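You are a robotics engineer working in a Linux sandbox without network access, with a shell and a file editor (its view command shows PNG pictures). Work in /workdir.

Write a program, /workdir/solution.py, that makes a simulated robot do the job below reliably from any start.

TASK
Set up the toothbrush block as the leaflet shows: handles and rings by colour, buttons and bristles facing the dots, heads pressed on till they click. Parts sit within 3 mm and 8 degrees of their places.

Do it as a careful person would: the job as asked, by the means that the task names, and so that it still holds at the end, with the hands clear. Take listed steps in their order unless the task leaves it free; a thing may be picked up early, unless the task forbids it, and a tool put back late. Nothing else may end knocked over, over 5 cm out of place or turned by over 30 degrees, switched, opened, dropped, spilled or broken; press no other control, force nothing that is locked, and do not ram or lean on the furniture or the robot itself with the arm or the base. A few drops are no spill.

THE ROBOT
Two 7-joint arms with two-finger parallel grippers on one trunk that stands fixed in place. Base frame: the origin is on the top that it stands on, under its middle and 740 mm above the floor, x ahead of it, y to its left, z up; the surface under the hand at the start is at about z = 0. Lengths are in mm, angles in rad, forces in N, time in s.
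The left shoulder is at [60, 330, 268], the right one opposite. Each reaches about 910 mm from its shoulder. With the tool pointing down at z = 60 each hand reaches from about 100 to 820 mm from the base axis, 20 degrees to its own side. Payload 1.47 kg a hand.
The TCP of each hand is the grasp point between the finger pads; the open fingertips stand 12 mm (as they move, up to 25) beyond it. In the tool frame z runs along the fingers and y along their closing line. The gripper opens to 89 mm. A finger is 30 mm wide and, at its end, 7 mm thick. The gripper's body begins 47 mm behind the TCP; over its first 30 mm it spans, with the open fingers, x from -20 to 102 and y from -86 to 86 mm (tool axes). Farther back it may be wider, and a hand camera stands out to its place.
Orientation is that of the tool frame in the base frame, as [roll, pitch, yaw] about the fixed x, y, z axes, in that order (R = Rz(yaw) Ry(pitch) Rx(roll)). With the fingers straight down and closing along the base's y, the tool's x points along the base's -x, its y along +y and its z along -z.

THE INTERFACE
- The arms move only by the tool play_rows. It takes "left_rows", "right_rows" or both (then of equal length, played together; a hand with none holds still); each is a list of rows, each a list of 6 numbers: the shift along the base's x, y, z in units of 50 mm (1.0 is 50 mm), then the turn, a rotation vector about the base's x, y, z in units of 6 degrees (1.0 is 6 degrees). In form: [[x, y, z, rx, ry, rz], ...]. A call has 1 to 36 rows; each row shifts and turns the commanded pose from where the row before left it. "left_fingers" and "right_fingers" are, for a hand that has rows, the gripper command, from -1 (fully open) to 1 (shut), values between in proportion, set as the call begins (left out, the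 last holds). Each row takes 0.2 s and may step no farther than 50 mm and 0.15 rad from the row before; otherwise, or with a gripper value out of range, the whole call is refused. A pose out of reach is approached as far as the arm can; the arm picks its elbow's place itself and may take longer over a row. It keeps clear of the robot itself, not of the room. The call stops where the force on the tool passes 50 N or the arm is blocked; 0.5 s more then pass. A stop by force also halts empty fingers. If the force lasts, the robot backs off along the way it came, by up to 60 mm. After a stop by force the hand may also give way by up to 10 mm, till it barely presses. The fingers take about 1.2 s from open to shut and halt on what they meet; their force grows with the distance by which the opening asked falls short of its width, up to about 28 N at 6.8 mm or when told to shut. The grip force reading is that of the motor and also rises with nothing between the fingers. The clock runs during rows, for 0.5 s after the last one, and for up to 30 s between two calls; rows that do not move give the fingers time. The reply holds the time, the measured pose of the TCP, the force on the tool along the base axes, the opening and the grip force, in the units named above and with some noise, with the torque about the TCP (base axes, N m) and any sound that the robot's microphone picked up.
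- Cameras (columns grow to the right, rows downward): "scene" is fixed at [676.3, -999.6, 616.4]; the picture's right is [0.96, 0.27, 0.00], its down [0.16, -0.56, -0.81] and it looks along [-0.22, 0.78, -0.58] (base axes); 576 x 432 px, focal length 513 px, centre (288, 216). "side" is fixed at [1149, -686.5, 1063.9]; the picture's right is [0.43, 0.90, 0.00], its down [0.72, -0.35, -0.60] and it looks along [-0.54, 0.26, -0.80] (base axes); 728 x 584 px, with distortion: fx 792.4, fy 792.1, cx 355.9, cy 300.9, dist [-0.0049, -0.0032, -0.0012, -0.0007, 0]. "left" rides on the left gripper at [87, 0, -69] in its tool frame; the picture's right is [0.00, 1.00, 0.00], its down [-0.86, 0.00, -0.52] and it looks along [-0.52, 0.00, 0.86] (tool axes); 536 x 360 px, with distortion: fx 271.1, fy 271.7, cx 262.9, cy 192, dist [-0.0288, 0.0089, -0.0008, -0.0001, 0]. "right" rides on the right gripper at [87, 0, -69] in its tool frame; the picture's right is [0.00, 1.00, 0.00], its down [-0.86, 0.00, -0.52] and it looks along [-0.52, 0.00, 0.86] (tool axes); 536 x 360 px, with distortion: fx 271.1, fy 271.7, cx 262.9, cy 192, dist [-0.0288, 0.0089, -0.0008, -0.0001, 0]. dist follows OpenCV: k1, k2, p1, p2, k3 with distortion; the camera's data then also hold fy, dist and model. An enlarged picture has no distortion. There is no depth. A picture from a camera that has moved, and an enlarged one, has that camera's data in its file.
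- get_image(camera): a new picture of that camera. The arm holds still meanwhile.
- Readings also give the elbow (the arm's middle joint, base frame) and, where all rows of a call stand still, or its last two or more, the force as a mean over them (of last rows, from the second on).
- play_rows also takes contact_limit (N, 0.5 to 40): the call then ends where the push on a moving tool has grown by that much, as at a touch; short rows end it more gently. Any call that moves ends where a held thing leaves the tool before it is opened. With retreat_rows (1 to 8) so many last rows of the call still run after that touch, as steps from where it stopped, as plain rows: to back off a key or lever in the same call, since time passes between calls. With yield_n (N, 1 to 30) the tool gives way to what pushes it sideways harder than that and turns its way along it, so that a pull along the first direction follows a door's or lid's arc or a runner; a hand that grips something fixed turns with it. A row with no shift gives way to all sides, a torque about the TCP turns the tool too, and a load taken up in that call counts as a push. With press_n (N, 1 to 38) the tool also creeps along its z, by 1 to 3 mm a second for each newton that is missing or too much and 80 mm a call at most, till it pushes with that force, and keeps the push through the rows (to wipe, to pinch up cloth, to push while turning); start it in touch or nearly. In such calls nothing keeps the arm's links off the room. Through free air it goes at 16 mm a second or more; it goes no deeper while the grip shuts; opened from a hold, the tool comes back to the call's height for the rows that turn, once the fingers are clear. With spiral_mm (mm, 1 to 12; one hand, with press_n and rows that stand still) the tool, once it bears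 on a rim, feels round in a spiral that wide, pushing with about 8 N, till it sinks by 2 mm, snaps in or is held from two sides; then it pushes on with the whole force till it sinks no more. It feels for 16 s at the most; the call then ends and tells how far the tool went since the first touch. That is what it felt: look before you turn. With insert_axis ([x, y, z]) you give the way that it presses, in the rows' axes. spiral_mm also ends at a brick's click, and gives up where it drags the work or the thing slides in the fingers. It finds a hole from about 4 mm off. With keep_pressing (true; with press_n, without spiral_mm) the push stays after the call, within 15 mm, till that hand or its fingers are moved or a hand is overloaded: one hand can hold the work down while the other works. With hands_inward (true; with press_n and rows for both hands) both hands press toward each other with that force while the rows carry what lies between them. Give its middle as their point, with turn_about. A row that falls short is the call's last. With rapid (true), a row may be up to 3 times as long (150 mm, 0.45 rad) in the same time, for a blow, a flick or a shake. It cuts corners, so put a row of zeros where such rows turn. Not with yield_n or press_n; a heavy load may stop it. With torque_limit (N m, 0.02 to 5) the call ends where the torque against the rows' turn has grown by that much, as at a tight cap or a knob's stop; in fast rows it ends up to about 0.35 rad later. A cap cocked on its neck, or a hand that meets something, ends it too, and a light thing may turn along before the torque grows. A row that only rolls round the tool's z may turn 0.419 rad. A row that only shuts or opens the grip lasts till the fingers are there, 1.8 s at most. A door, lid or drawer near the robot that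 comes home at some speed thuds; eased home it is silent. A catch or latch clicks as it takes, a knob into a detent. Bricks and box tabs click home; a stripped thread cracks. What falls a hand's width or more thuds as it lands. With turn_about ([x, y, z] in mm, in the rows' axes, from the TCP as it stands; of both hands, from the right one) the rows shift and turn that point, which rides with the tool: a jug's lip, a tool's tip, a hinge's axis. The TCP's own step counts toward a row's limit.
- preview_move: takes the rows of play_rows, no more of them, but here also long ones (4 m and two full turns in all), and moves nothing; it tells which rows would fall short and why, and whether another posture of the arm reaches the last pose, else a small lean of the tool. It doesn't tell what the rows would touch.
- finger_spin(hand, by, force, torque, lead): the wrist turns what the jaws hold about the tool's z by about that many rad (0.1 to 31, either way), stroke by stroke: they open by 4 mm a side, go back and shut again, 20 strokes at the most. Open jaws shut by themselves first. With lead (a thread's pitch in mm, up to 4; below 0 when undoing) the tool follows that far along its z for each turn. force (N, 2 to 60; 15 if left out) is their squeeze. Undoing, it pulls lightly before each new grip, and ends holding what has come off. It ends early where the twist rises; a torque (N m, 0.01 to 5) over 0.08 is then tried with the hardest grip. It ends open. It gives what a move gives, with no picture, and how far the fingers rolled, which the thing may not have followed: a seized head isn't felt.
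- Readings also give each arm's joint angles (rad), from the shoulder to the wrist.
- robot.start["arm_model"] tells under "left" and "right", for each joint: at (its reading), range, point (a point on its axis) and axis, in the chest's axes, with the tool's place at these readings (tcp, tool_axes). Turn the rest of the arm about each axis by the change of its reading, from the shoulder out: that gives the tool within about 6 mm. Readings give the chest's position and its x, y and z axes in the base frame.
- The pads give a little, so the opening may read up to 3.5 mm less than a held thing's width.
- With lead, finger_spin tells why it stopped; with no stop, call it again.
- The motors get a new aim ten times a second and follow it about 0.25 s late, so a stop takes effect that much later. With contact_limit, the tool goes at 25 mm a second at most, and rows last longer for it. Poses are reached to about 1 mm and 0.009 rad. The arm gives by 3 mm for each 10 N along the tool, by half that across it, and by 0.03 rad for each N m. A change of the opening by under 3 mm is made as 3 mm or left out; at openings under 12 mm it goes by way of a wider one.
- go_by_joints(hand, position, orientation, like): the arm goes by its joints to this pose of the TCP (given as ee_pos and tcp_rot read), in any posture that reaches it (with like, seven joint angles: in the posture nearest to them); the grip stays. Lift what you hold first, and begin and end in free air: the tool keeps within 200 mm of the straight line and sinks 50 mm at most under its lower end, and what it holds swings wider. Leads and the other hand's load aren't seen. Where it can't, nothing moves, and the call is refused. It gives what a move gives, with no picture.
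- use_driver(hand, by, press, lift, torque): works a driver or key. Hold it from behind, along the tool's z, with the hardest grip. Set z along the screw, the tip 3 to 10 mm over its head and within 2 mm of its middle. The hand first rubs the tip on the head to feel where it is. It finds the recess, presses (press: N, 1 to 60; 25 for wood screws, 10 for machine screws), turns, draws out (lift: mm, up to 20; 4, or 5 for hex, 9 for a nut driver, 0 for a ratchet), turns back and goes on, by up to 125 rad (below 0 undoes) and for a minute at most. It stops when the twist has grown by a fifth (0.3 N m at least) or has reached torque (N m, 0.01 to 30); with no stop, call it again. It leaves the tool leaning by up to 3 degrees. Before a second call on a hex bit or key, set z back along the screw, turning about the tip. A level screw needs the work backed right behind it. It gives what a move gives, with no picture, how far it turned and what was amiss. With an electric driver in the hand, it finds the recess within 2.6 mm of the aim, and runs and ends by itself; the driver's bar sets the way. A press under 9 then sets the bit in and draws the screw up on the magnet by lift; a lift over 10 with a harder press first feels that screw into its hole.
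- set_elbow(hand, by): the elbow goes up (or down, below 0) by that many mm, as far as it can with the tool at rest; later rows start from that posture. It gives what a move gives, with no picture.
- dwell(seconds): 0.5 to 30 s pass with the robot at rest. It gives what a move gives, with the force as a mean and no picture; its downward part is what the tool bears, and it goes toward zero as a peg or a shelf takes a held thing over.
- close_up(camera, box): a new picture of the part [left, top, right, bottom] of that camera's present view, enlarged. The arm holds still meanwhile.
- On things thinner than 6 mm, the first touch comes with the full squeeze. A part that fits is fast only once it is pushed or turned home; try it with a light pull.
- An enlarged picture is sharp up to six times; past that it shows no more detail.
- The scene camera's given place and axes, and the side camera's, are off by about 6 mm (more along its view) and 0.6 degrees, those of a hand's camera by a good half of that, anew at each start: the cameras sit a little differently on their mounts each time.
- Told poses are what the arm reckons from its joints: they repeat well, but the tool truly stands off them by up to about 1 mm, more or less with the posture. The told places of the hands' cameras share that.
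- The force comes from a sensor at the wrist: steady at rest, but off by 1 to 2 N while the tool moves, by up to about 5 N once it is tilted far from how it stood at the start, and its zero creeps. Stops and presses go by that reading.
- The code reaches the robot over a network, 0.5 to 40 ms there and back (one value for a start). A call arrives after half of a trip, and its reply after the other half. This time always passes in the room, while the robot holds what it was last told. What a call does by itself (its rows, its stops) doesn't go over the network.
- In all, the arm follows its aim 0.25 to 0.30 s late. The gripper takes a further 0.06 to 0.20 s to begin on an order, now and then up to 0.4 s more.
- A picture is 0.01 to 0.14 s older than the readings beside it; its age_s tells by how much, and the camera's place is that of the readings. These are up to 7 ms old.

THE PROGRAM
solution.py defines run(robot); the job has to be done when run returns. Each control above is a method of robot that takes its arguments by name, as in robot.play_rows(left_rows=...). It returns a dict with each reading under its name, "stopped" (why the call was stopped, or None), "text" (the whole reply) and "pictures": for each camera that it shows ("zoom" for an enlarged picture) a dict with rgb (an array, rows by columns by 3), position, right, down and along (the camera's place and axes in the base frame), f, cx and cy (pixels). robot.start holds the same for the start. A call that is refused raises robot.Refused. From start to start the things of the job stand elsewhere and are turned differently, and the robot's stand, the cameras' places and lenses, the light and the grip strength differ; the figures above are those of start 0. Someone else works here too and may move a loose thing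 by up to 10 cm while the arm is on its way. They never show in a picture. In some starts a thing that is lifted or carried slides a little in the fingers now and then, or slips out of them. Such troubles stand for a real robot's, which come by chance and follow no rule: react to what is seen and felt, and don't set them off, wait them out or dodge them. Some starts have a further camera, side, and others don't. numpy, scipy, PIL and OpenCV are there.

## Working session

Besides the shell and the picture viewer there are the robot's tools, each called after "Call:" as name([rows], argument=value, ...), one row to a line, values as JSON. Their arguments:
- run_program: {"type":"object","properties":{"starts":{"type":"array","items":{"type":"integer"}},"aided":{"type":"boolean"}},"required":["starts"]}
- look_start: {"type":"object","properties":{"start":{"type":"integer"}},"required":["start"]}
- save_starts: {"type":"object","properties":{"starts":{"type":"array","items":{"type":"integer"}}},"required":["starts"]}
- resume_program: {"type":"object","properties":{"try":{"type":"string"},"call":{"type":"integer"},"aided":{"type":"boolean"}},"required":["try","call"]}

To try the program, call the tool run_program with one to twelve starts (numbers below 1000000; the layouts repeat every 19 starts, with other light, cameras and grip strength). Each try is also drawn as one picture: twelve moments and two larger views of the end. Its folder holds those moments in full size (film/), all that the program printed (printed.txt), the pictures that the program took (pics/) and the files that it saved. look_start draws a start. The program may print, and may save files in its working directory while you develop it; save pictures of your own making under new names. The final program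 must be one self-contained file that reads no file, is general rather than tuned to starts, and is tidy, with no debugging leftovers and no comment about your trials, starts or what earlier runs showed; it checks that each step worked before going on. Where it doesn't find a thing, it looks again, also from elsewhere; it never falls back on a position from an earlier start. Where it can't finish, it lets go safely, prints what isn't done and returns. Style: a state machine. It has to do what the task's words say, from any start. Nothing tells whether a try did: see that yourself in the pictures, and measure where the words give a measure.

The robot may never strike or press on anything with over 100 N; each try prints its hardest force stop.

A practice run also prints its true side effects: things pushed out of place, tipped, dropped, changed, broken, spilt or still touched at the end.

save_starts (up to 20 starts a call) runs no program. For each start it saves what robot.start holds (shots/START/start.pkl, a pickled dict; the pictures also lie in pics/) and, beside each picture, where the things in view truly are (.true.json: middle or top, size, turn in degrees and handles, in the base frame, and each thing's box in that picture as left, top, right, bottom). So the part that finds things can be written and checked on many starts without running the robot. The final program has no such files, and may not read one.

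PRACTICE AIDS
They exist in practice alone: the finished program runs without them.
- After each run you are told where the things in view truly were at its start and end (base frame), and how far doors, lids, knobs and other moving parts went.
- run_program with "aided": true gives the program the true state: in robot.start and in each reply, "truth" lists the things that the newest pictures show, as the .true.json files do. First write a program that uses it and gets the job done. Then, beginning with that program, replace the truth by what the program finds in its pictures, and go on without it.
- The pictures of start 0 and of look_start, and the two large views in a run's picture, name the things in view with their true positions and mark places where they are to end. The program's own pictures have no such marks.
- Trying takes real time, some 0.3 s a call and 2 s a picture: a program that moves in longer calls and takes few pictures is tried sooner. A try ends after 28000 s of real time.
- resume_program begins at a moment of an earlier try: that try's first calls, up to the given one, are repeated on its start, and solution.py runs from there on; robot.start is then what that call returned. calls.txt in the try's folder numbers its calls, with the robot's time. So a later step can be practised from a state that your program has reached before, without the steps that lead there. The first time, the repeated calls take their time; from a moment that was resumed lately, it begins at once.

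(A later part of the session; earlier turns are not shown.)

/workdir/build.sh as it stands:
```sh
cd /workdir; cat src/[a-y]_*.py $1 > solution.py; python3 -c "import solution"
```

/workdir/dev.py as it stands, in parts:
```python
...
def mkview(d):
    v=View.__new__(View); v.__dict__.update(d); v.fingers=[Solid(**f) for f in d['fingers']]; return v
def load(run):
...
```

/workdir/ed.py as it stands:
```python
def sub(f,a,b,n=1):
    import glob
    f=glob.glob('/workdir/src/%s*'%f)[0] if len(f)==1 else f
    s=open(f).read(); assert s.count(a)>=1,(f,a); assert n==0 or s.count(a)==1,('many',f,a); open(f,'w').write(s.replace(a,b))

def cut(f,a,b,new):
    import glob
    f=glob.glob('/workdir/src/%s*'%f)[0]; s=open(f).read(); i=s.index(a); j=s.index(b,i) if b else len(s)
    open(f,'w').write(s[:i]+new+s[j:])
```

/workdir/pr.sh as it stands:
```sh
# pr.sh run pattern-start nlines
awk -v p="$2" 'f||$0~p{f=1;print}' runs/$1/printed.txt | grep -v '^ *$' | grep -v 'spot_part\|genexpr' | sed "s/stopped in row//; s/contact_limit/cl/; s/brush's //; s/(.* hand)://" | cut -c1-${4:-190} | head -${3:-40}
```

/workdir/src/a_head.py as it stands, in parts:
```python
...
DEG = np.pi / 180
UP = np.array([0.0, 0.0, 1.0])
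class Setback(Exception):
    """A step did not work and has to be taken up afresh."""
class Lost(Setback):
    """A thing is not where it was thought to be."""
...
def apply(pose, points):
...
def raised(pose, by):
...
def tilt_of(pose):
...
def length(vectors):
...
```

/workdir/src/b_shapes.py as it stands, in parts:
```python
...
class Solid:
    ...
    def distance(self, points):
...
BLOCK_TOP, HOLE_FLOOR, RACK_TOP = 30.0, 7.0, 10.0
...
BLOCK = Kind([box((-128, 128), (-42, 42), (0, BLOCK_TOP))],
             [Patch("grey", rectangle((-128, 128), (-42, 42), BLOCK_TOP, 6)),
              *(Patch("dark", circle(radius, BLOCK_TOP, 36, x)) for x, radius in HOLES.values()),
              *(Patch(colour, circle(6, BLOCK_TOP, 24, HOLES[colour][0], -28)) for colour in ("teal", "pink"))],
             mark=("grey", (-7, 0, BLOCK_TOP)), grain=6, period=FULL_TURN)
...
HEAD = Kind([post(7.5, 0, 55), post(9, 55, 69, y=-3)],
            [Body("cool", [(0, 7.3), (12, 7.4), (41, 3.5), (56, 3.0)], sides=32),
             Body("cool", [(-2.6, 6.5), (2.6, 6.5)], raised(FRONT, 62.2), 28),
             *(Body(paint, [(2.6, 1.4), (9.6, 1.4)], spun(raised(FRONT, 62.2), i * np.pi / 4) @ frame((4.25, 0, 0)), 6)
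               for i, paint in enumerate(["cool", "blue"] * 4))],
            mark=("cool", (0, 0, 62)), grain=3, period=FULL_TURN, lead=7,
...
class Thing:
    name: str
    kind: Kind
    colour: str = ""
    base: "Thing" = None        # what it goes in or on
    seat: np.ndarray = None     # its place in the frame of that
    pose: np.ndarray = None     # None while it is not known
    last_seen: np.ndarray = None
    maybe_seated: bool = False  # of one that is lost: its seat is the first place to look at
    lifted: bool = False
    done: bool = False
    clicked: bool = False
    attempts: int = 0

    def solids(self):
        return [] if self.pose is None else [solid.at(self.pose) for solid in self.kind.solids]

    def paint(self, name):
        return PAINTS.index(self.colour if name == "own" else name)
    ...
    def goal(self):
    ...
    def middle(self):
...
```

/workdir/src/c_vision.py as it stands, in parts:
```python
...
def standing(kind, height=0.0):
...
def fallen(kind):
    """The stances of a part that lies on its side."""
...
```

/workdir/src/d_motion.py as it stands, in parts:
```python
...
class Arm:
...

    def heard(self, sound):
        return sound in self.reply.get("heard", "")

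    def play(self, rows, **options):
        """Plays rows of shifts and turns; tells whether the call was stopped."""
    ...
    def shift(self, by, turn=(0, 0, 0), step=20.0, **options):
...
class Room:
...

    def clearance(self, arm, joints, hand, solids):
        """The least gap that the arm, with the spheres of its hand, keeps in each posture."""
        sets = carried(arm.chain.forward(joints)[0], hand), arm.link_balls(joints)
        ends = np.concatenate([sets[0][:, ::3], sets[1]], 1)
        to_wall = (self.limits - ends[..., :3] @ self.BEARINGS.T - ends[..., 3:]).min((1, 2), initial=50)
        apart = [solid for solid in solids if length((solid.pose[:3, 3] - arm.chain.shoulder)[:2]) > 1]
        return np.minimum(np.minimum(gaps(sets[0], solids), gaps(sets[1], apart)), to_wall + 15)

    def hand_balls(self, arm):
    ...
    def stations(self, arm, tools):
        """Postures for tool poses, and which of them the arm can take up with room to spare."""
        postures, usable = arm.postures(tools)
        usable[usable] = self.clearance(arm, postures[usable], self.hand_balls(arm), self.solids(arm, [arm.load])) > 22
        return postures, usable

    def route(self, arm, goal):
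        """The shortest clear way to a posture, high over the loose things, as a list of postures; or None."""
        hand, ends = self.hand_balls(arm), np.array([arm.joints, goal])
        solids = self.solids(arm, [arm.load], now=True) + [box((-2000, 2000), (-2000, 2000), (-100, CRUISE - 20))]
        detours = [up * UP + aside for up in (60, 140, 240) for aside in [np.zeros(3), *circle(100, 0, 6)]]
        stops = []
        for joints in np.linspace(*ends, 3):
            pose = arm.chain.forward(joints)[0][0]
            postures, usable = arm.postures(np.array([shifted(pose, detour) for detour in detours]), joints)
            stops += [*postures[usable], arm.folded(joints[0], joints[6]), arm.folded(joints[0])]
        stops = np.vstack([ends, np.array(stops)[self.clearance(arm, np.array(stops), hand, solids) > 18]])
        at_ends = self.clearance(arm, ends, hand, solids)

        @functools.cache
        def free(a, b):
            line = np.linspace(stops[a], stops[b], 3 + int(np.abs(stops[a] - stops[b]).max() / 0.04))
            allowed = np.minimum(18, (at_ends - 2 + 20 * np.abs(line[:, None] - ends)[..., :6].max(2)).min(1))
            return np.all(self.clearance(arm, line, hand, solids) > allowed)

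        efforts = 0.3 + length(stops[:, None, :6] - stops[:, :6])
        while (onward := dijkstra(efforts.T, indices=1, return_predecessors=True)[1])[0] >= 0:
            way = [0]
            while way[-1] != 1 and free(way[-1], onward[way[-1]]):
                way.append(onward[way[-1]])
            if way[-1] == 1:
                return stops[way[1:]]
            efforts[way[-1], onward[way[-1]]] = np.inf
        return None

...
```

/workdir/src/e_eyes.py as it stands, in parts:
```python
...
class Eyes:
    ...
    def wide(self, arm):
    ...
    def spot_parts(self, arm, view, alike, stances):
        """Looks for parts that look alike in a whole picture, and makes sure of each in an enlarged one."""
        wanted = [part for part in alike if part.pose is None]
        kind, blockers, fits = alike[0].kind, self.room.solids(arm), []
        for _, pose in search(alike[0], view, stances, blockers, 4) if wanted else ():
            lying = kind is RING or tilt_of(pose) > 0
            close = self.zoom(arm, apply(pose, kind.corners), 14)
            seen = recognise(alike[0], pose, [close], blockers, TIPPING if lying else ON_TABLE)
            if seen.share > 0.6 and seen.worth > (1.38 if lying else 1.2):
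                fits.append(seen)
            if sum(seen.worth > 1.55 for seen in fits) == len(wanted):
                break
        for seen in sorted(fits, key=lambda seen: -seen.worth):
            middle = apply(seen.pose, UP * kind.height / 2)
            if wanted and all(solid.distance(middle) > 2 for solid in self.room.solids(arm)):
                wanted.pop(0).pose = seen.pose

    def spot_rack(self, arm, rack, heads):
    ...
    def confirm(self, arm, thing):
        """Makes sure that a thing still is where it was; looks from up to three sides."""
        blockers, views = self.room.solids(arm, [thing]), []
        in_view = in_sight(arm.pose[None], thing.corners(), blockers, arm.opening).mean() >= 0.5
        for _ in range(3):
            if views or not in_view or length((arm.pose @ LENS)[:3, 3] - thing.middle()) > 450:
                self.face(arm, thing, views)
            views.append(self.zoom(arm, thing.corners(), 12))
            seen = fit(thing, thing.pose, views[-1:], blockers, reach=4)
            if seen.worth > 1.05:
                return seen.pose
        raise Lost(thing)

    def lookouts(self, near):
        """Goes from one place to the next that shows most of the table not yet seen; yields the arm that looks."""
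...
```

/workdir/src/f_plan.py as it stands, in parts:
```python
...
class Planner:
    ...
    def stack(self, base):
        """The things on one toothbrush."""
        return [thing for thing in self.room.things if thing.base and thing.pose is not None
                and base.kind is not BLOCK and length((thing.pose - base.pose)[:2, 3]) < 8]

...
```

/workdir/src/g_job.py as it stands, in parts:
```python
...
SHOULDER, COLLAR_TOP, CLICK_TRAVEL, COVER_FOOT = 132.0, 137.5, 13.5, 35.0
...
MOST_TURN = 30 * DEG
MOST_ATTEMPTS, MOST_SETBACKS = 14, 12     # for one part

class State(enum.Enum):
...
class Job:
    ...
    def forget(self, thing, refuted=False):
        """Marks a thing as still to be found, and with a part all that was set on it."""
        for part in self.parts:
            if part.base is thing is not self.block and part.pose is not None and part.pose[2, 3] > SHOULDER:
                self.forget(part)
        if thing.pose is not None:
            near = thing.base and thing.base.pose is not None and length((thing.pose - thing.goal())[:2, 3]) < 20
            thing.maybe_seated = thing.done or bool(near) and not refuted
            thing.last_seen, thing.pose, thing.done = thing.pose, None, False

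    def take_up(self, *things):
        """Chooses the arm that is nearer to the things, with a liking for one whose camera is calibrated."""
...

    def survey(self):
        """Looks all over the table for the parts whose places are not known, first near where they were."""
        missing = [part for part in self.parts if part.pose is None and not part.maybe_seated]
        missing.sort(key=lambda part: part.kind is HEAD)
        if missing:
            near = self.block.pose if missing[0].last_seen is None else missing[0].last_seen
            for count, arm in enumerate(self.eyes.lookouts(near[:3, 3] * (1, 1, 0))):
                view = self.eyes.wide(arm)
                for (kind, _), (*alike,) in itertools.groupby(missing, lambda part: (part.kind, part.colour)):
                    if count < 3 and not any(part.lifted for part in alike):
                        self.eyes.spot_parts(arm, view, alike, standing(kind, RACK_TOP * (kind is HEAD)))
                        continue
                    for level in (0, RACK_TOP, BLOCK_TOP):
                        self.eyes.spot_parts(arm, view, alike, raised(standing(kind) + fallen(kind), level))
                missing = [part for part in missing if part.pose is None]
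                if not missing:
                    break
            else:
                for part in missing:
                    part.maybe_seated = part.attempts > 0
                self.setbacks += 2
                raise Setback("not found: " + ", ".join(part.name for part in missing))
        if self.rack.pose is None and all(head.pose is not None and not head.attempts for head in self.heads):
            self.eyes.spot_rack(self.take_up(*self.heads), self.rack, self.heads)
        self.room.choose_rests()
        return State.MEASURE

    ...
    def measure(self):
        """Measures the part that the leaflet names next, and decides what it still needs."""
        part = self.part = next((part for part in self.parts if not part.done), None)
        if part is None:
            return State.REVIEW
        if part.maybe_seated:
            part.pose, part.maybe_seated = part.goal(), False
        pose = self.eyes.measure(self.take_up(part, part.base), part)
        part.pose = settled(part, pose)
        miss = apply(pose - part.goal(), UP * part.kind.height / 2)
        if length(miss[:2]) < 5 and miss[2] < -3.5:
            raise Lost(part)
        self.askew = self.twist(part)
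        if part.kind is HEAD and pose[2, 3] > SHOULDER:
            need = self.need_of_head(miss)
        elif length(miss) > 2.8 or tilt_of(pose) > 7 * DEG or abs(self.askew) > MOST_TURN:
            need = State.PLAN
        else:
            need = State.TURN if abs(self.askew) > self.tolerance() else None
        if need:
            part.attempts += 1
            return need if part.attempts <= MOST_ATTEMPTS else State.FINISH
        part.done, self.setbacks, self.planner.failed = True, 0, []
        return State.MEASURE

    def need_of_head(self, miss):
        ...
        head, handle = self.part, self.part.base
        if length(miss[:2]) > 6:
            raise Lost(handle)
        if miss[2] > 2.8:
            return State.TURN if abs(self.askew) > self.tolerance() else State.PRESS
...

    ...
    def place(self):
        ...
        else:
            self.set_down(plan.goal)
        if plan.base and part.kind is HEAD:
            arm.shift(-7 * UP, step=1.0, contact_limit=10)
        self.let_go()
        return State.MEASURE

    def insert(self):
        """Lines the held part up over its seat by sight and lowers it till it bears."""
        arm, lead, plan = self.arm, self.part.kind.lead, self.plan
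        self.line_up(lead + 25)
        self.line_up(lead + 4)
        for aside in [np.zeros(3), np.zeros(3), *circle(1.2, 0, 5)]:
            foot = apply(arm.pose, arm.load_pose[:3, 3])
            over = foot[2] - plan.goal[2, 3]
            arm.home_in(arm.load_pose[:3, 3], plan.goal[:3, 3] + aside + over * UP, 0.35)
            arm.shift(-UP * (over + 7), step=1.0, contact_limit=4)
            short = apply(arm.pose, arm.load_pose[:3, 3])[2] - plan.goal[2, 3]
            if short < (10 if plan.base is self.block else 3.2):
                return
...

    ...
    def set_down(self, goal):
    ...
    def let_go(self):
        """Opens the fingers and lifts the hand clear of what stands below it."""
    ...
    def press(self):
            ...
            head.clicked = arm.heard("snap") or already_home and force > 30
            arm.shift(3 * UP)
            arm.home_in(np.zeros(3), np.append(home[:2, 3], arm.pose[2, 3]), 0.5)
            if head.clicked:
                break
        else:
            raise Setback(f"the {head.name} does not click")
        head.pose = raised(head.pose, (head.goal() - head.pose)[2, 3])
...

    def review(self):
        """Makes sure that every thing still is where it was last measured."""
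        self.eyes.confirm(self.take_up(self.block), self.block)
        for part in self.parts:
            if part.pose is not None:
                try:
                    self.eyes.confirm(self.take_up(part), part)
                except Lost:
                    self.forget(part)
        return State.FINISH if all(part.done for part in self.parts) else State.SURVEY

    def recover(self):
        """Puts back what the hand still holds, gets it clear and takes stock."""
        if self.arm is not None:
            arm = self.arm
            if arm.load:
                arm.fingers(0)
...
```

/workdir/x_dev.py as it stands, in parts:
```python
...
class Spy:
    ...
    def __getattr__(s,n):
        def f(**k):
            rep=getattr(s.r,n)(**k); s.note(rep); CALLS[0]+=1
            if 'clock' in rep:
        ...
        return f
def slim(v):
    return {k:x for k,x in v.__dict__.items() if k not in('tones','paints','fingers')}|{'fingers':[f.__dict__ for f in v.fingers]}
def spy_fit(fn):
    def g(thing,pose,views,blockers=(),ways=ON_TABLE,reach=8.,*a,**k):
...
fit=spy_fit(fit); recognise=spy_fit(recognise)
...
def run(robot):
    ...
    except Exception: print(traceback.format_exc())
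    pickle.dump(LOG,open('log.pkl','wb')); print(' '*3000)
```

View /workdir/runs/029_start41/film.png

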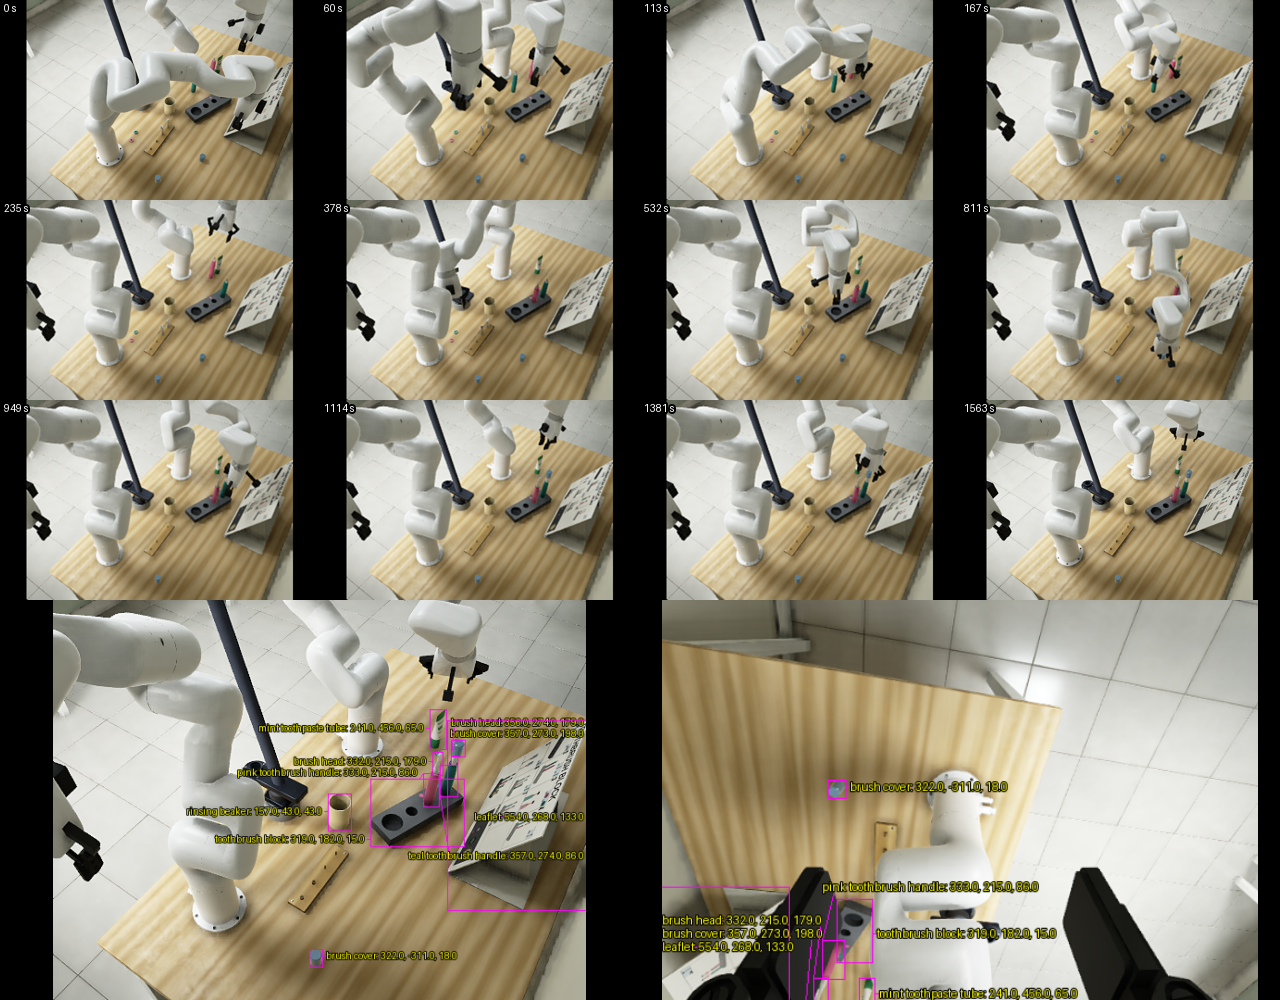

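```bash
cd /workdir; sh pr.sh 029_start39 "PRESS pink brush.s head" 90 150 | grep -v "confirm\|^RE\|^SURV\|touch_up\|teal" | head -50;  sh pr.sh 029_start37 "PICK beaker" 400 150 | grep "confirm tube" | head -8
```

```text
PRESS pink head #376 1207s
    #383 press {'cl': 3} [285.7, 109.6, 176.8] F [0.0, 0.0, 0.7] w 44.1  12  TOUCH 
    #384 g {'press_n': 12} [286.8, 108.6, 172.3] F [0.1, 0.0, 12.0] w 44.1  
    #387 press {'cl': 3} [284.1, 110.7, 172.8] F [0.3, -0.3, 1.4] w 44.1  4  TOUCH 
    #388 g {'press_n': 20} [285.5, 109.1, 167.6] F [0.1, 0.1, 14.6] w 44.1  {'heard': 'snap'}
MEASURE pink head #394 1248s
  [111] #396 measure pink head 1 p0.55 s0.90 sh1.00 d 0.1 0.5 0.0 err 0.4 0.5 -1.1 y0.8 t0.5/0
  [112] #399 measure pink head 2 p0.54 s0.87 sh1.00 d -0.6 -0.3 1.3 err -0.4 -0.0 0.2 y1.2 t0.2/0
  [113] #402 measure pink handle 1 p1.00 s0.93 sh0.56 d -0.2 -0.1 0.0 err 0.1 -0.7 0.0 y0.2 t0.4/0
  [114] #404 measure pink handle 2 p0.96 s0.94 sh0.57 d 0.7 -0.3 -0.1 err 0.5 -0.8 -0.0 y0.2 t0.2/0
  seat [-0.  -0.2  0. ] y0.2/-0.2 State.MEASURE
MEASURE pink head #404 1278s
  plan right 0.8 (22, 27, 9, 0, None, 9) lean 0 [ 0.4 -0.4  0.   2.4 -0.   1.1 -0.5] [1.1 0.3 0.  1.5 0.  1.3 0. ] 
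    #427 grasp  [389.6, -181.1, 37.8] F [-0.1, 0.3, 1.1] w 26.9  
    #440 insert {'cl': 4} [324.3, 158.7, 218.1] F [-0.2, 0.3, 1.2] w 26.9  33  TOUCH 
  seat [-0.3  0.2  0. ]  State.MEASURE
  [125] #458 measure pink cover 1 p0.20 s0.01 sh1.00 d -5.4 8.3 0.0 err -166.5 92.4 -180.0 y-0.0 t0.5/2
MEASURE: the pink cover is not where it was expected
MEASURE pink cover #497 1437s
  [138] #500 measure pink cover 1 p0.99 s0.96 sh1.00 d 0.5 0.5 -0.0 err 0.2 0.3 -0.0 y0.0 t0.1/0
  [139] #502 measure pink cover 2 p0.99 s0.99 sh1.00 d 0.3 -0.1 -0.1 err 0.4 0.1 -0.2 y-0.0 t0.0/0
MAKE_PLAN pink cover #502 1449s
  plan right 1.5 (22, 27, 9, 0, None, 9) lean 12 [-0.6 -0.8  0.   2.7  0.1  1.4  0.4] [1.1 0.2 0.  1.5 0.  1.6 0. ] 
PICK pink cover #502 1451s
    #511 grasp  [244.7, -427.2, 36.8] F [-0.1, -0.1, 1.1] w 26.5  
PLACE pink cover #513 1471s
  [142] #518 see_held pink cover 2 p0.94 s0.89 sh0.89 d 0.1 -0.1 0.4 err -0.2 -0.3 0.6 y-0.0 t0.2/0
  [143] #518 see_load pink head 2 p0.58 s0.83 sh0.96 d -0.6 -1.5 0.0 err -1.0 -1.6 -1.2 y1.2 t0.0/0
  [144] #521 see_held pink cover 2 p0.96 s0.90 sh0.89 d 0.0 -0.0 0.5 err -0.2 0.2 0.2 y0.0 t0.2/0
  [145] #521 see_load pink head 2 p0.49 s0.77 sh0.67 d -0.4 -0.4 0.0 err -1.4 -2.0 -1.2 y1.2 t0.0/0
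    #523 insert {'cl': 4} [284.8, 111.5, 218.5] F [0.2, 0.1, 1.1] w 26.5  31  TOUCH 
MEASURE pink cover #527 1507s
  [146] #536 measure pink cover 1 p0.98 s0.85 sh1.00 d 1.7 1.9 -0.1 err -0.1 0.1 0.4 y-0.0 t2.8/3
  [147] #538 measure pink cover 2 p0.90 s0.93 sh1.00 d -0.3 -0.0 -0.5 err -0.5 0.1 -0.1 y-0.0 t3.0/3
  seat [-2.  -0.2  0. ]  State.PLAN
MAKE_PLAN pink cover #538 1523s
  plan left 0.9 (22, 27, 9, 0, None, 9) lean 0 [ 0.8 -0.6  0.   2.5 -0.   1.2 -0.9] [ 0.8 -0.6  0.   2.4 -0.   1.3 -0.9] 
PICK pink cover #538 1523s
    #553 grasp  [284.7, 111.4, 215.9] F [0.2, 0.4, -0.2] w 26.9  
PLACE pink cover #555 1540s
  [150] #559 see_held pink cover 2 p0.99 s0.87 sh1.00 d -0.2 0.1 -0.0 err 0.1 1.8 -2.4 y0.0 t0.3/3
  [151] #559 see_load pink head 2 p0.65 s0.83 sh0.87 d 1.3 2.4 0.0 err -0.1 0.4 -1.2 y1.2 t0.0/0
  [152] #562 see_held pink cover 2 p0.98 s0.86 sh1.00 d -0.2 0.1 0.1 err 0.2 0.8 -2.3 y-0.0 t0.4/3
  [153] #562 see_load pink head 2 p0.73 s0.91 sh0.50 d -0.1 0.5 0.0 err -0.2 0.9 -1.2 y1.2 t0.0/0
    #568 insert {'cl': 4} [284.7, 110.5, 215.6] F [0.0, 0.4, 0.1] w 26.9  32  TOUCH 
MEASURE pink cover #572 1568s
  [154] #574 measure pink cover 1 p0.87 s0.70 sh0.93 d 1.9 0.2 0.1 err 0.9 0.5 -2.7 y-0.0 t3.2/4
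  [155] #578 measure pink cover 2 p0.92 s0.91 sh1.00 d -0.5 -0.4 2.2 err 0.2 -0.0 -0.5 y0.0 t3.8/4
  seat [0.6 1.3 0. ]  State.MEASURE
MEASURE pink cover #578 1575s
  [175] #578 confirm tube 1 p0.47 s0.50 sh0.86 d -0.2 0.2 0.0 err 0.9 -0.3 0.0 y0.7 t0.0/0
  [176] #580 confirm tube 1 p0.48 s0.56 sh0.85 d -0.8 -0.4 0.0 err 0.3 -0.9 0.0 y0.1 t0.0/0
  [177] #583 confirm tube 1 p0.54 s0.41 sh0.86 d -1.3 0.2 -0.0 err -0.3 -0.3 -0.0 y-0.3 t0.0/0
  [200] #643 confirm tube 1 p0.46 s0.54 sh0.86 d -0.2 0.3 0.0 err 0.9 -0.2 0.0 y0.6 t0.0/0
  [201] #645 confirm tube 1 p0.47 s0.58 sh0.85 d -0.9 -0.4 0.0 err 0.1 -0.8 0.0 y0.1 t0.0/0
  [202] #648 confirm tube 1 p0.54 s0.44 sh0.86 d -2.5 -0.3 -0.0 err -1.4 -0.7 -0.0 y-1.0 t0.0/0
  [215] #671 confirm tube 1 p0.46 s0.49 sh0.86 d 0.1 0.8 0.0 err 1.1 0.1 0.0 y0.6 t0.0/0
  [216] #673 confirm tube 1 p0.46 s0.58 sh0.85 d -0.7 -0.0 0.0 err 0.3 -0.7 0.0 y0.1 t0.0/0
```

```bash
cd /workdir && cp -r src src_029 && python3 - <<'E'
from ed import *
# head push
sub('g',"""            self.set_down(plan.goal)
        if plan.base and part.kind is HEAD:
            arm.shift(-7 * UP, step=1.0, contact_limit=10)
        self.let_go()
        return State.MEASURE
""","""            self.set_down(plan.goal)
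        if plan.base and part.kind is HEAD:
            self.stick_on()
        self.let_go()
        return State.MEASURE

    def stick_on(self):
        \"\"\"Pushes a head so far that it holds on its shaft, and stops short of the click.\"\"\"
        arm, home = self.arm, self.part.goal()[2, 3]
        for limit in (18, 24, 30):
            arm.shift(UP * min(home + 4.5 - arm.load_foot()[2], -1), step=1.2, contact_limit=limit)
            if arm.load_foot()[2] < home + CLICK_TRAVEL - 2:
                return
        raise Setback(f"the {self.part.name} does not go onto its shaft")
""")
sub('d',"""    def heard(self""","""    def load_foot(self):
        return (self.pose @ self.load_pose)[:3, 3]

    def heard(self""")
sub('g',"""            foot = apply(arm.pose, arm.load_pose[:3, 3])
            over = foot[2] - plan.goal[2, 3]
""","""            over = arm.load_foot()[2] - plan.goal[2, 3]
""")
sub('g',"""            short = apply(arm.pose, arm.load_pose[:3, 3])[2] - plan.goal[2, 3]
            if short < (10""","""            if arm.load_foot()[2] - plan.goal[2, 3] < (10""")
sub('g',"""        if length(miss[:2]) > 6:
            raise Lost(handle)
""","""        if miss[2] > CLICK_TRAVEL - 2 and tilt_of(head.pose) > 5 * DEG:
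            return State.PLAN
        if length(miss[:2]) > 6:
            raise Lost(handle)
""")
sub('g',"""            arm.shift(3 * UP)
            arm.home_in""","""            if head.clicked:
                arm.play(np.zeros((3, 6)), press_n=15)
            arm.shift(3 * UP)
            arm.home_in""")
# review
cut('g','    def review(self):','    def recover','''    def review(self):
        """Makes sure that every thing still is where it was last measured.  A brush is judged by its top."""
        self.eyes.confirm(self.take_up(self.block), self.block)
        vouched = []
        for part in reversed(self.parts):
            if part.pose is not None and part not in vouched:
                try:
                    self.eyes.confirm(self.take_up(part), part)
                    vouched += self.planner.stack(part)
                except Lost:
                    self.forget(part)
                    self.setbacks += 1
        finished = all(part.done for part in self.parts) or self.setbacks > MOST_SETBACKS
        return State.FINISH if finished else State.SURVEY

''')
sub('e',"""            seen = fit(thing, thing.pose, views[-1:], blockers, reach=4)
            if seen.worth > 1.05:
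                return seen.pose
""","""            seen = fit(thing, thing.pose, views, blockers, reach=4)
            found = seen.worth > 1.05 or len(views) > 1 and seen.weakest > 0.52
            if found and not (thing.done and length((seen.pose - thing.pose)[:3, 3]) > 2.8):
                return
""")
sub('g',"        part.done, self.setbacks, self.planner.failed = True, 0, []\n","        part.done, self.planner.failed = True, []\n")
sub('g',"MOST_ATTEMPTS, MOST_SETBACKS = 14, 12     # for one part","MOST_ATTEMPTS = 14      # for one part\nMOST_SETBACKS = 30")
sub('g',"                self.setbacks += 2\n","                self.setbacks += 6\n")
# ghosts
sub('b',"""    lifted: bool = False
""","""    ghost: tuple = ()           # of one that is lost: the solids that may still be there
    lifted: bool = False
""")
sub('g',"""            thing.last_seen, thing.pose, thing.done = thing.pose, None, False
""","""            thing.ghost = thing.solids() if near else ()
            thing.last_seen, thing.pose, thing.done = thing.pose, None, False
""")
sub('d',"""    def clearance(self, arm""","""    def obstacles(self, arm, now=False):
        \"\"\"What a travelling arm has to keep off, with the things that it cannot be sure of.\"\"\"
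        ghosts = [solid for thing in self.things if thing.pose is None for solid in thing.ghost]
        return self.solids(arm, [arm.load], now) + ghosts

    def clearance(self, arm""")
sub('d',"self.hand_balls(arm), self.solids(arm, [arm.load])) > 22","self.hand_balls(arm), self.obstacles(arm)) > 22")
sub('d',"solids = self.solids(arm, [arm.load], now=True) + [box","solids = self.obstacles(arm, now=True) + [box")
# survey
cut('g','    def survey(self):','        if self.rack.pose is None','''    def missing(self):
        \"\"\"The parts that have to be searched for, the large ones first.\"\"\"
        parts = [part for part in self.parts if part.pose is None and not part.maybe_seated]
        return sorted(parts, key=lambda part: (part.kind is HEAD, -part.kind.height))

    def survey(self):
        """Looks all over the table for the parts whose places are not known, first near where they were."""
        if missing := self.missing():
            near = self.block.pose if missing[0].last_seen is None else missing[0].last_seen
            for count, arm in enumerate(self.eyes.lookouts(near[:3, 3] * (1, 1, 0))):
                view = self.eyes.wide(arm)
                for (kind, _), (*alike,) in itertools.groupby(missing, lambda part: (part.kind, part.colour)):
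                    if count < 3 and not any(part.lifted for part in alike):
                        self.eyes.spot_parts(arm, view, alike, standing(kind, RACK_TOP * (kind is HEAD)))
                        continue
                    for level in (0, RACK_TOP, BLOCK_TOP):
                        self.eyes.spot_parts(arm, view, alike, raised(standing(kind) + fallen(kind), level))
                if not (missing := self.missing()):
                    break
            else:
                for part in missing:
                    part.maybe_seated = part.lifted
                self.setbacks += 6
                raise Setback("not found: " + ", ".join(part.name for part in missing))
''')
sub('e',"""                wanted.pop(0).pose = seen.pose
""","""                wanted[0].pose = seen.pose
                self.unmask(wanted.pop(0))

    def unmask(self, part):
        \"\"\"What was taken for a smaller part inside this one is only a piece of it.\"\"\"
        for other in self.room.things:
            if other.base and other.pose is not None and not other.done and other.kind.height < part.kind.height:
                if any(solid.distance(other.middle()) < 0 for solid in part.solids()):
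                    other.pose = None
""")
sub('f',"""        return [thing for thing in self.room.things if thing.base and thing.pose is not None
                and base.kind is not BLOCK and length((thing.pose - base.pose)[:2, 3]) < 8]""",
"""        return [thing for thing in self.room.things if thing.base and thing.pose is not None
                and base.kind is not BLOCK and length((thing.pose - base.pose)[:2, 3]) < 10]""")
sub('f','"""The things on one toothbrush."""','"""A part, with the others that stand on the same axis."""')
# dev logging
sub('x_dev.py',"""def slim(v):
    return {k:x for k,x in v.__dict__.items() if k not in('tones','paints','fingers')}|{'fingers':[f.__dict__ for f in v.fingers]}""",
"""def slim(v):
    if not hasattr(v,'jpg'): v.jpg=cv2.imencode('.jpg',v.rgb,[cv2.IMWRITE_JPEG_QUALITY,96,cv2.IMWRITE_JPEG_SAMPLING_FACTOR,cv2.IMWRITE_JPEG_SAMPLING_FACTOR_444])[1]
    return {k:x for k,x in v.__dict__.items() if k not in('tones','paints','fingers','rgb')}|{'fingers':[f.__dict__ for f in v.fingers]}""")
sub('x_dev.py',"            rep=getattr(s.r,n)(**k);","            if time.time()-T0>3300: raise TimeoutError('dev cap')\n            rep=getattr(s.r,n)(**k);")
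sub('x_dev.py',"pickle.dump(LOG,open","pickle.dump(LOG[:300],open")
sub('x_dev.py',"in(4,)","in(4,18,24,30)")
sub('dev.py',"v.__dict__.update(d); ","v.__dict__.update(d); v.rgb=d['rgb'] if 'rgb' in d else cv2.imdecode(d['jpg'],1); ")
E
sh build.sh x_dev.py; sed -n '/def measure(self):/,/def tolerance/p' src/g_job.py | head -5; python3 sim.py 3 6 | cut -c1-200
```

```text
    def measure(self):
        """Measures the part that the leaflet names next, and decides what it still needs."""
        part = self.part = next((part for part in self.parts if not part.done), None)
        if part is None:
            return State.REVIEW
3 L0/12/1.6 L0/12/2.3 L4/24/4.4 R4/35/5.1 L0/0/1.5 L0/0/1.5 L0/0/0.8 R0/0/0.8 L1/12/2.2 L0/0/0.9 20s
6 R0/0/0.8 R1/12/2.5 R1/0/1.3 R1/0/1.2 R0/0/1.5 R0/0/1.5 R0/0/0.8 R0/0/0.9 R1/12/2.2 R0/0/0.9 13s
```

```bash
cd /workdir && python3 - <<'E'
from ed import *
sub('g',"""                try:
                    self.eyes.confirm(self.take_up(part), part)
                    vouched += self.planner.stack(part)
                except Lost:
                    self.forget(part)
                    self.setbacks += 1
""","""                vouched += self.planner.stack(part)
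                try:
                    self.eyes.confirm(self.take_up(part), part)
                except Lost:
                    self.forget(part)
                    self.setbacks += 1
            elif part.maybe_seated and part.base.pose is not None:
                vouched += self.planner.stack(part.base)
""")
sub('x_dev.py',"3300","2700")
E
sh build.sh x_dev.py; rm -rf cases
```

```text
(no output)
```

Call:
run_program(starts=[25,41,43,44,46,47,48,49], aided=true)

```text
start 25: the program ran to its end; ended at 1164 s after 629 calls; force stops 0; side effects: none; picture: runs/030_start25/film.png
truly, at the start (base frame, mm): toothbrush block middle [358.0, -178.0, 15.0], turned -51.0 degrees; teal toothbrush handle middle [134.0, -93.0, 79.0], turned -49.0 degrees; teal marker ring middle [397.0, -438.0, 3.0], turned 35.0 degrees; brush cover middle [640.0, -344.0, 18.0], turned 106.0 degrees; pink toothbrush handle middle [129.0, -184.0, 79.0], turned -67.0 degrees; pink marker ring middle [620.0, -433.0, 3.0], turned -25.0 degrees; brush cover middle [485.0, -172.0, 18.0], turned -156.0 degrees; rinsing beaker middle [552.0, -249.0, 43.0], turned -163.0 degrees; mint toothpaste tube middle [207.0, -41.0, 65.0], turned -68.0 degrees; brush head middle [470.0, -385.0, 44.0], turned -75.0 degrees; brush head middle [506.0, -421.0, 44.0], turned -10.0 degrees; leaflet middle [573.0, 19.0, 133.0], turned -34.0 degrees
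truly, at the end (base frame, mm): toothbrush block middle [358.0, -178.0, 15.0], turned -51.0 degrees; teal toothbrush handle middle [296.0, -101.0, 86.0], turned -50.0 degrees; teal marker ring middle [296.0, -102.0, 142.0], turned 105.0 degrees; brush cover middle [295.0, -102.0, 199.0], turned -167.0 degrees; pink toothbrush handle middle [335.0, -150.0, 86.0], turned -52.0 degrees; pink marker ring middle [335.0, -150.0, 142.0], turned 20.0 degrees; brush cover middle [336.0, -150.0, 198.0], turned 91.0 degrees; rinsing beaker middle [413.0, -246.0, 50.0], turned 137.0 degrees; mint toothpaste tube middle [372.0, -194.0, 72.0], turned 129.0 degrees; brush head middle [334.0, -151.0, 179.0], turned -52.0 degrees; brush head middle [295.0, -102.0, 179.0], turned -54.0 degrees; leaflet middle [573.0, 19.0, 133.0], turned -34.0 degrees

start 41: the program ran to its end; ended at 1260 s after 710 calls; force stops 0; side effects: none; picture: runs/030_start41/film.png
truly, at the start (base frame, mm): toothbrush block middle [319.0, 182.0, 15.0], turned -112.0 degrees; teal toothbrush handle middle [193.0, 241.0, 79.0], turned -64.0 degrees; teal marker ring middle [90.0, -165.0, 3.0], turned -118.0 degrees; brush cover middle [436.0, -113.0, 18.0], turned -118.0 degrees; pink toothbrush handle middle [227.0, 396.0, 79.0], turned -112.0 degrees; pink marker ring middle [100.0, -214.0, 3.0], turned 7.0 degrees; brush cover middle [322.0, -311.0, 18.0], turned 176.0 degrees; rinsing beaker middle [157.0, 43.0, 43.0], turned 35.0 degrees; mint toothpaste tube middle [241.0, 455.0, 65.0], turned -104.0 degrees; brush head middle [209.0, -55.0, 44.0], turned -120.0 degrees; brush head middle [209.0, -105.0, 44.0], turned -55.0 degrees; leaflet middle [554.0, 268.0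, 133.0], turned -88.0 degrees
truly, at the end (base frame, mm): toothbrush block middle [319.0, 182.0, 15.0], turned -112.0 degrees; teal toothbrush handle middle [357.0, 273.0, 86.0], turned -114.0 degrees; teal marker ring middle [357.0, 274.0, 142.0], turned 170.0 degrees; brush cover middle [334.0, 216.0, 198.0], turned -27.0 degrees; pink toothbrush handle middle [333.0, 216.0, 86.0], turned -110.0 degrees; pink marker ring middle [333.0, 216.0, 142.0], turned -26.0 degrees; brush cover middle [357.0, 273.0, 198.0], turned -67.0 degrees; rinsing beaker middle [286.0, 101.0, 50.0], turned -15.0 degrees; mint toothpaste tube middle [311.0, 163.0, 72.0], turned 68.0 degrees; brush head middle [332.0, 216.0, 179.0], turned -110.0 degrees; brush head middle [356.0, 273.0, 179.0], turned -111.0 degrees; leaflet middle [554.0, 268.0, 133.0], turned -88.0 degrees

start 43: the program ran to its end; ended at 895 s after 527 calls; force stops 0; side effects: none; picture: runs/030_start43/film.png
truly, at the start (base frame, mm): toothbrush block middle [301.0, -307.0, 15.0], turned 40.0 degrees; teal toothbrush handle middle [159.0, -174.0, 79.0], turned 15.0 degrees; teal marker ring middle [552.0, -552.0, 13.0], turned -130.0 degrees; brush cover middle [337.0, -413.0, 18.0], turned 97.0 degrees; pink toothbrush handle middle [95.0, -132.0, 79.0], turned -83.0 degrees; pink marker ring middle [412.0, -684.0, 3.0], turned 116.0 degrees; brush cover middle [698.0, -366.0, 18.0], turned 32.0 degrees; rinsing beaker middle [577.0, -690.0, 43.0], turned 63.0 degrees; mint toothpaste tube middle [261.0, -92.0, 65.0], turned -59.0 degrees; brush head middle [469.0, -456.0, 44.0], turned -75.0 degrees; brush head middle [505.0, -492.0, 44.0], turned -10.0 degrees; leaflet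 middle [532.0, -91.0, 133.0], turned -62.0 degrees
truly, at the end (base frame, mm): toothbrush block middle [301.0, -307.0, 15.0], turned 40.0 degrees; teal toothbrush handle middle [225.0, -370.0, 86.0], turned 39.0 degrees; teal marker ring middle [225.0, -369.0, 142.0], turned -80.0 degrees; brush cover middle [226.0, -370.0, 199.0], turned 109.0 degrees; pink toothbrush handle middle [274.0, -330.0, 86.0], turned 40.0 degrees; pink marker ring middle [274.0, -330.0, 142.0], turned 166.0 degrees; brush cover middle [274.0, -330.0, 198.0], turned 166.0 degrees; rinsing beaker middle [370.0, -250.0, 50.0], turned 142.0 degrees; mint toothpaste tube middle [317.0, -293.0, 72.0], turned -141.0 degrees; brush head middle [226.0, -370.0, 179.0], turned 40.0 degrees; brush head middle [274.0, -330.0, 179.0], turned 39.0 degrees; leaflet middle [532.0, -91.0, 133.0], turned -62.0 degrees

start 44: the program ran to its end; ended at 976 s after 569 calls; force stops 0; side effects: none; picture: runs/030_start44/film.png
truly, at the start (base frame, mm): toothbrush block middle [358.0, -178.0, 15.0], turned -51.0 degrees; teal toothbrush handle middle [134.0, -93.0, 79.0], turned -49.0 degrees; teal marker ring middle [396.0, -438.0, 3.0], turned 35.0 degrees; brush cover middle [640.0, -344.0, 18.0], turned 106.0 degrees; pink toothbrush handle middle [129.0, -184.0, 79.0], turned -67.0 degrees; pink marker ring middle [620.0, -433.0, 3.0], turned -25.0 degrees; brush cover middle [485.0, -172.0, 18.0], turned -156.0 degrees; rinsing beaker middle [552.0, -249.0, 43.0], turned -163.0 degrees; mint toothpaste tube middle [207.0, -41.0, 65.0], turned -68.0 degrees; brush head middle [469.0, -386.0, 44.0], turned -75.0 degrees; brush head middle [505.0, -422.0, 44.0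], turned -10.0 degrees; leaflet middle [573.0, 19.0, 133.0], turned -34.0 degrees
truly, at the end (base frame, mm): toothbrush block middle [358.0, -178.0, 15.0], turned -51.0 degrees; teal toothbrush handle middle [296.0, -101.0, 86.0], turned -54.0 degrees; teal marker ring middle [296.0, -101.0, 142.0], turned 91.0 degrees; brush cover middle [336.0, -150.0, 198.0], turned 77.0 degrees; pink toothbrush handle middle [335.0, -150.0, 86.0], turned -51.0 degrees; pink marker ring middle [335.0, -151.0, 142.0], turned 9.0 degrees; brush cover middle [297.0, -101.0, 198.0], turned -59.0 degrees; rinsing beaker middle [412.0, -247.0, 50.0], turned 138.0 degrees; mint toothpaste tube middle [371.0, -195.0, 72.0], turned 129.0 degrees; brush head middle [335.0, -151.0, 179.0], turned -51.0 degrees; brush head middle [296.0, -102.0, 179.0], turned -51.0 degrees; leaflet middle [573.0, 19.0, 133.0], turned -34.0 degrees

start 46: the program ran to its end; ended at 910 s after 589 calls; force stops 0; side effects: none; picture: runs/030_start46/film.png
truly, at the start (base frame, mm): toothbrush block middle [431.0, -253.0, 15.0], turned 144.0 degrees; teal toothbrush handle middle [207.0, -257.0, 79.0], turned -34.0 degrees; teal marker ring middle [751.0, -400.0, 3.0], turned -60.0 degrees; brush cover middle [331.0, -365.0, 18.0], turned -2.0 degrees; pink toothbrush handle middle [273.0, -148.0, 79.0], turned -39.0 degrees; pink marker ring middle [687.0, -497.0, 3.0], turned 152.0 degrees; brush cover middle [419.0, -558.0, 18.0], turned 140.0 degrees; rinsing beaker middle [379.0, -453.0, 43.0], turned -128.0 degrees; mint toothpaste tube middle [153.0, -81.0, 65.0], turned -74.0 degrees; brush head middle [505.0, -421.0, 44.0], turned -75.0 degrees; brush head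 middle [541.0, -457.0, 44.0], turned -10.0 degrees; leaflet middle [588.0, -40.0, 133.0], turned -51.0 degrees
truly, at the end (base frame, mm): toothbrush block middle [431.0, -253.0, 15.0], turned 144.0 degrees; teal toothbrush handle middle [261.0, -160.0, 14.0], turned 119.0 degrees; teal marker ring middle [751.0, -400.0, 3.0], turned -60.0 degrees; brush cover middle [331.0, -365.0, 18.0], turned -2.0 degrees; pink toothbrush handle middle [267.0, -56.0, 14.0], turned -5.0 degrees; pink marker ring middle [687.0, -497.0, 3.0], turned 152.0 degrees; brush cover middle [419.0, -558.0, 18.0], turned 140.0 degrees; rinsing beaker middle [379.0, -453.0, 43.0], turned -128.0 degrees; mint toothpaste tube middle [153.0, -81.0, 65.0], turned -74.0 degrees; brush head middle [505.0, -421.0, 44.0], turned -75.0 degrees; brush head middle [541.0, -457.0, 44.0], turned -10.0 degrees; leaflet middle [588.0, -40.0, 133.0], turned -51.0 degrees

start 47: the program ran to its end; ended at 1066 s after 603 calls; force stops 0; side effects: none; picture: runs/030_start47/film.png
truly, at the start (base frame, mm): toothbrush block middle [375.0, 230.0, 15.0], turned 54.0 degrees; teal toothbrush handle middle [529.0, 337.0, 79.0], turned -73.0 degrees; teal marker ring middle [100.0, 176.0, 3.0], turned 20.0 degrees; brush cover middle [248.0, 39.0, 18.0], turned 9.0 degrees; pink toothbrush handle middle [587.0, 290.0, 79.0], turned -180.0 degrees; pink marker ring middle [175.0, -58.0, 3.0], turned 104.0 degrees; brush cover middle [34.0, 141.0, 18.0], turned 110.0 degrees; rinsing beaker middle [243.0, -134.0, 43.0], turned -6.0 degrees; mint toothpaste tube middle [687.0, 354.0, 65.0], turned 71.0 degrees; brush head middle [180.0, 96.0, 44.0], turned -165.0 degrees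; brush head middle [144.0, 60.0, 44.0], turned -100.0 degrees; leaflet middle [629.0, 35.0, 133.0], turned -141.0 degrees
truly, at the end (base frame, mm): toothbrush block middle [375.0, 230.0, 15.0], turned 54.0 degrees; teal toothbrush handle middle [317.0, 150.0, 86.0], turned 54.0 degrees; teal marker ring middle [316.0, 151.0, 142.0], turned 26.0 degrees; brush cover middle [317.0, 150.0, 199.0], turned 33.0 degrees; pink toothbrush handle middle [353.0, 202.0, 86.0], turned 46.0 degrees; pink marker ring middle [354.0, 202.0, 142.0], turned 160.0 degrees; brush cover middle [353.0, 202.0, 198.0], turned -68.0 degrees; rinsing beaker middle [428.0, 300.0, 50.0], turned 120.0 degrees; mint toothpaste tube middle [388.0, 247.0, 72.0], turned -127.0 degrees; brush head middle [354.0, 202.0, 179.0], turned 63.0 degrees; brush head middle [317.0, 150.0, 179.0], turned 55.0 degrees; leaflet middle [629.0, 35.0, 133.0], turned -141.0 degrees

start 48: the program ran to its end; ended at 454 s after 301 calls; force stops 0; side effects: ts handle1 is still touched; picture: runs/030_start48/film.png
truly, at the start (base frame, mm): toothbrush block middle [397.0, -308.0, 15.0], turned -3.0 degrees; teal toothbrush handle middle [194.0, -132.0, 79.0], turned -44.0 degrees; teal marker ring middle [577.0, -473.0, 13.0], turned -41.0 degrees; brush cover middle [526.0, -551.0, 18.0], turned 57.0 degrees; pink toothbrush handle middle [103.0, -102.0, 79.0], turned -89.0 degrees; pink marker ring middle [584.0, -625.0, 3.0], turned -52.0 degrees; brush cover middle [789.0, -516.0, 18.0], turned 98.0 degrees; rinsing beaker middle [692.0, -497.0, 43.0], turned 35.0 degrees; mint toothpaste tube middle [396.0, -77.0, 65.0], turned -98.0 degrees; brush head middle [505.0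, -421.0, 44.0], turned -75.0 degrees; brush head middle [541.0, -457.0, 44.0], turned -10.0 degrees; leaflet middle [612.0, -60.0, 133.0], turned -50.0 degrees
truly, at the end (base frame, mm): toothbrush block middle [397.0, -308.0, 15.0], turned -3.0 degrees; teal toothbrush handle middle [576.0, -477.0, 102.0], turned 87.0 degrees; teal marker ring middle [578.0, -473.0, 158.0], turned -55.0 degrees; brush cover middle [526.0, -551.0, 18.0], turned 57.0 degrees; pink toothbrush handle middle [360.0, -307.0, 86.0], turned -5.0 degrees; pink marker ring middle [584.0, -625.0, 3.0], turned -52.0 degrees; brush cover middle [789.0, -516.0, 18.0], turned 98.0 degrees; rinsing beaker middle [692.0, -497.0, 43.0], turned 35.0 degrees; mint toothpaste tube middle [396.0, -77.0, 65.0], turned -98.0 degrees; brush head middle [505.0, -421.0, 44.0], turned -77.0 degrees; brush head middle [541.0, -457.0, 44.0], turned 7.0 degrees; leaflet middle [612.0, -60.0, 133.0], turned -50.0 degrees

start 49: the program ran to its end; ended at 964 s after 541 calls; force stops 0; side effects: none; picture: runs/030_start49/film.png
truly, at the start (base frame, mm): toothbrush block middle [287.0, -203.0, 15.0], turned 152.0 degrees; teal toothbrush handle middle [187.0, 9.0, 79.0], turned -38.0 degrees; teal marker ring middle [460.0, -378.0, 3.0], turned 173.0 degrees; brush cover middle [665.0, -324.0, 18.0], turned 59.0 degrees; pink toothbrush handle middle [95.0, -15.0, 79.0], turned -82.0 degrees; pink marker ring middle [368.0, -532.0, 3.0], turned -34.0 degrees; brush cover middle [492.0, -211.0, 18.0], turned -147.0 degrees; rinsing beaker middle [265.0, -455.0, 43.0], turned 56.0 degrees; mint toothpaste tube middle [125.0, 122.0, 65.0], turned -117.0 degrees; brush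 head middle [399.0, -385.0, 44.0], turned -75.0 degrees; brush head middle [435.0, -421.0, 44.0], turned -10.0 degrees; leaflet middle [510.0, -30.0, 133.0], turned -46.0 degrees
truly, at the end (base frame, mm): toothbrush block middle [287.0, -203.0, 15.0], turned 152.0 degrees; teal toothbrush handle middle [373.0, -249.0, 86.0], turned 152.0 degrees; teal marker ring middle [374.0, -249.0, 142.0], turned -32.0 degrees; brush cover middle [318.0, -220.0, 198.0], turned 59.0 degrees; pink toothbrush handle middle [318.0, -220.0, 86.0], turned 153.0 degrees; pink marker ring middle [318.0, -220.0, 142.0], turned 19.0 degrees; brush cover middle [373.0, -249.0, 198.0], turned -30.0 degrees; rinsing beaker middle [208.0, -162.0, 50.0], turned -121.0 degrees; mint toothpaste tube middle [267.0, -193.0, 72.0], turned 153.0 degrees; brush head middle [318.0, -219.0, 179.0], turned 152.0 degrees; brush head middle [373.0, -248.0, 179.0], turned 154.0 degrees; leaflet middle [510.0, -30.0, 133.0], turned -46.0 degrees
```

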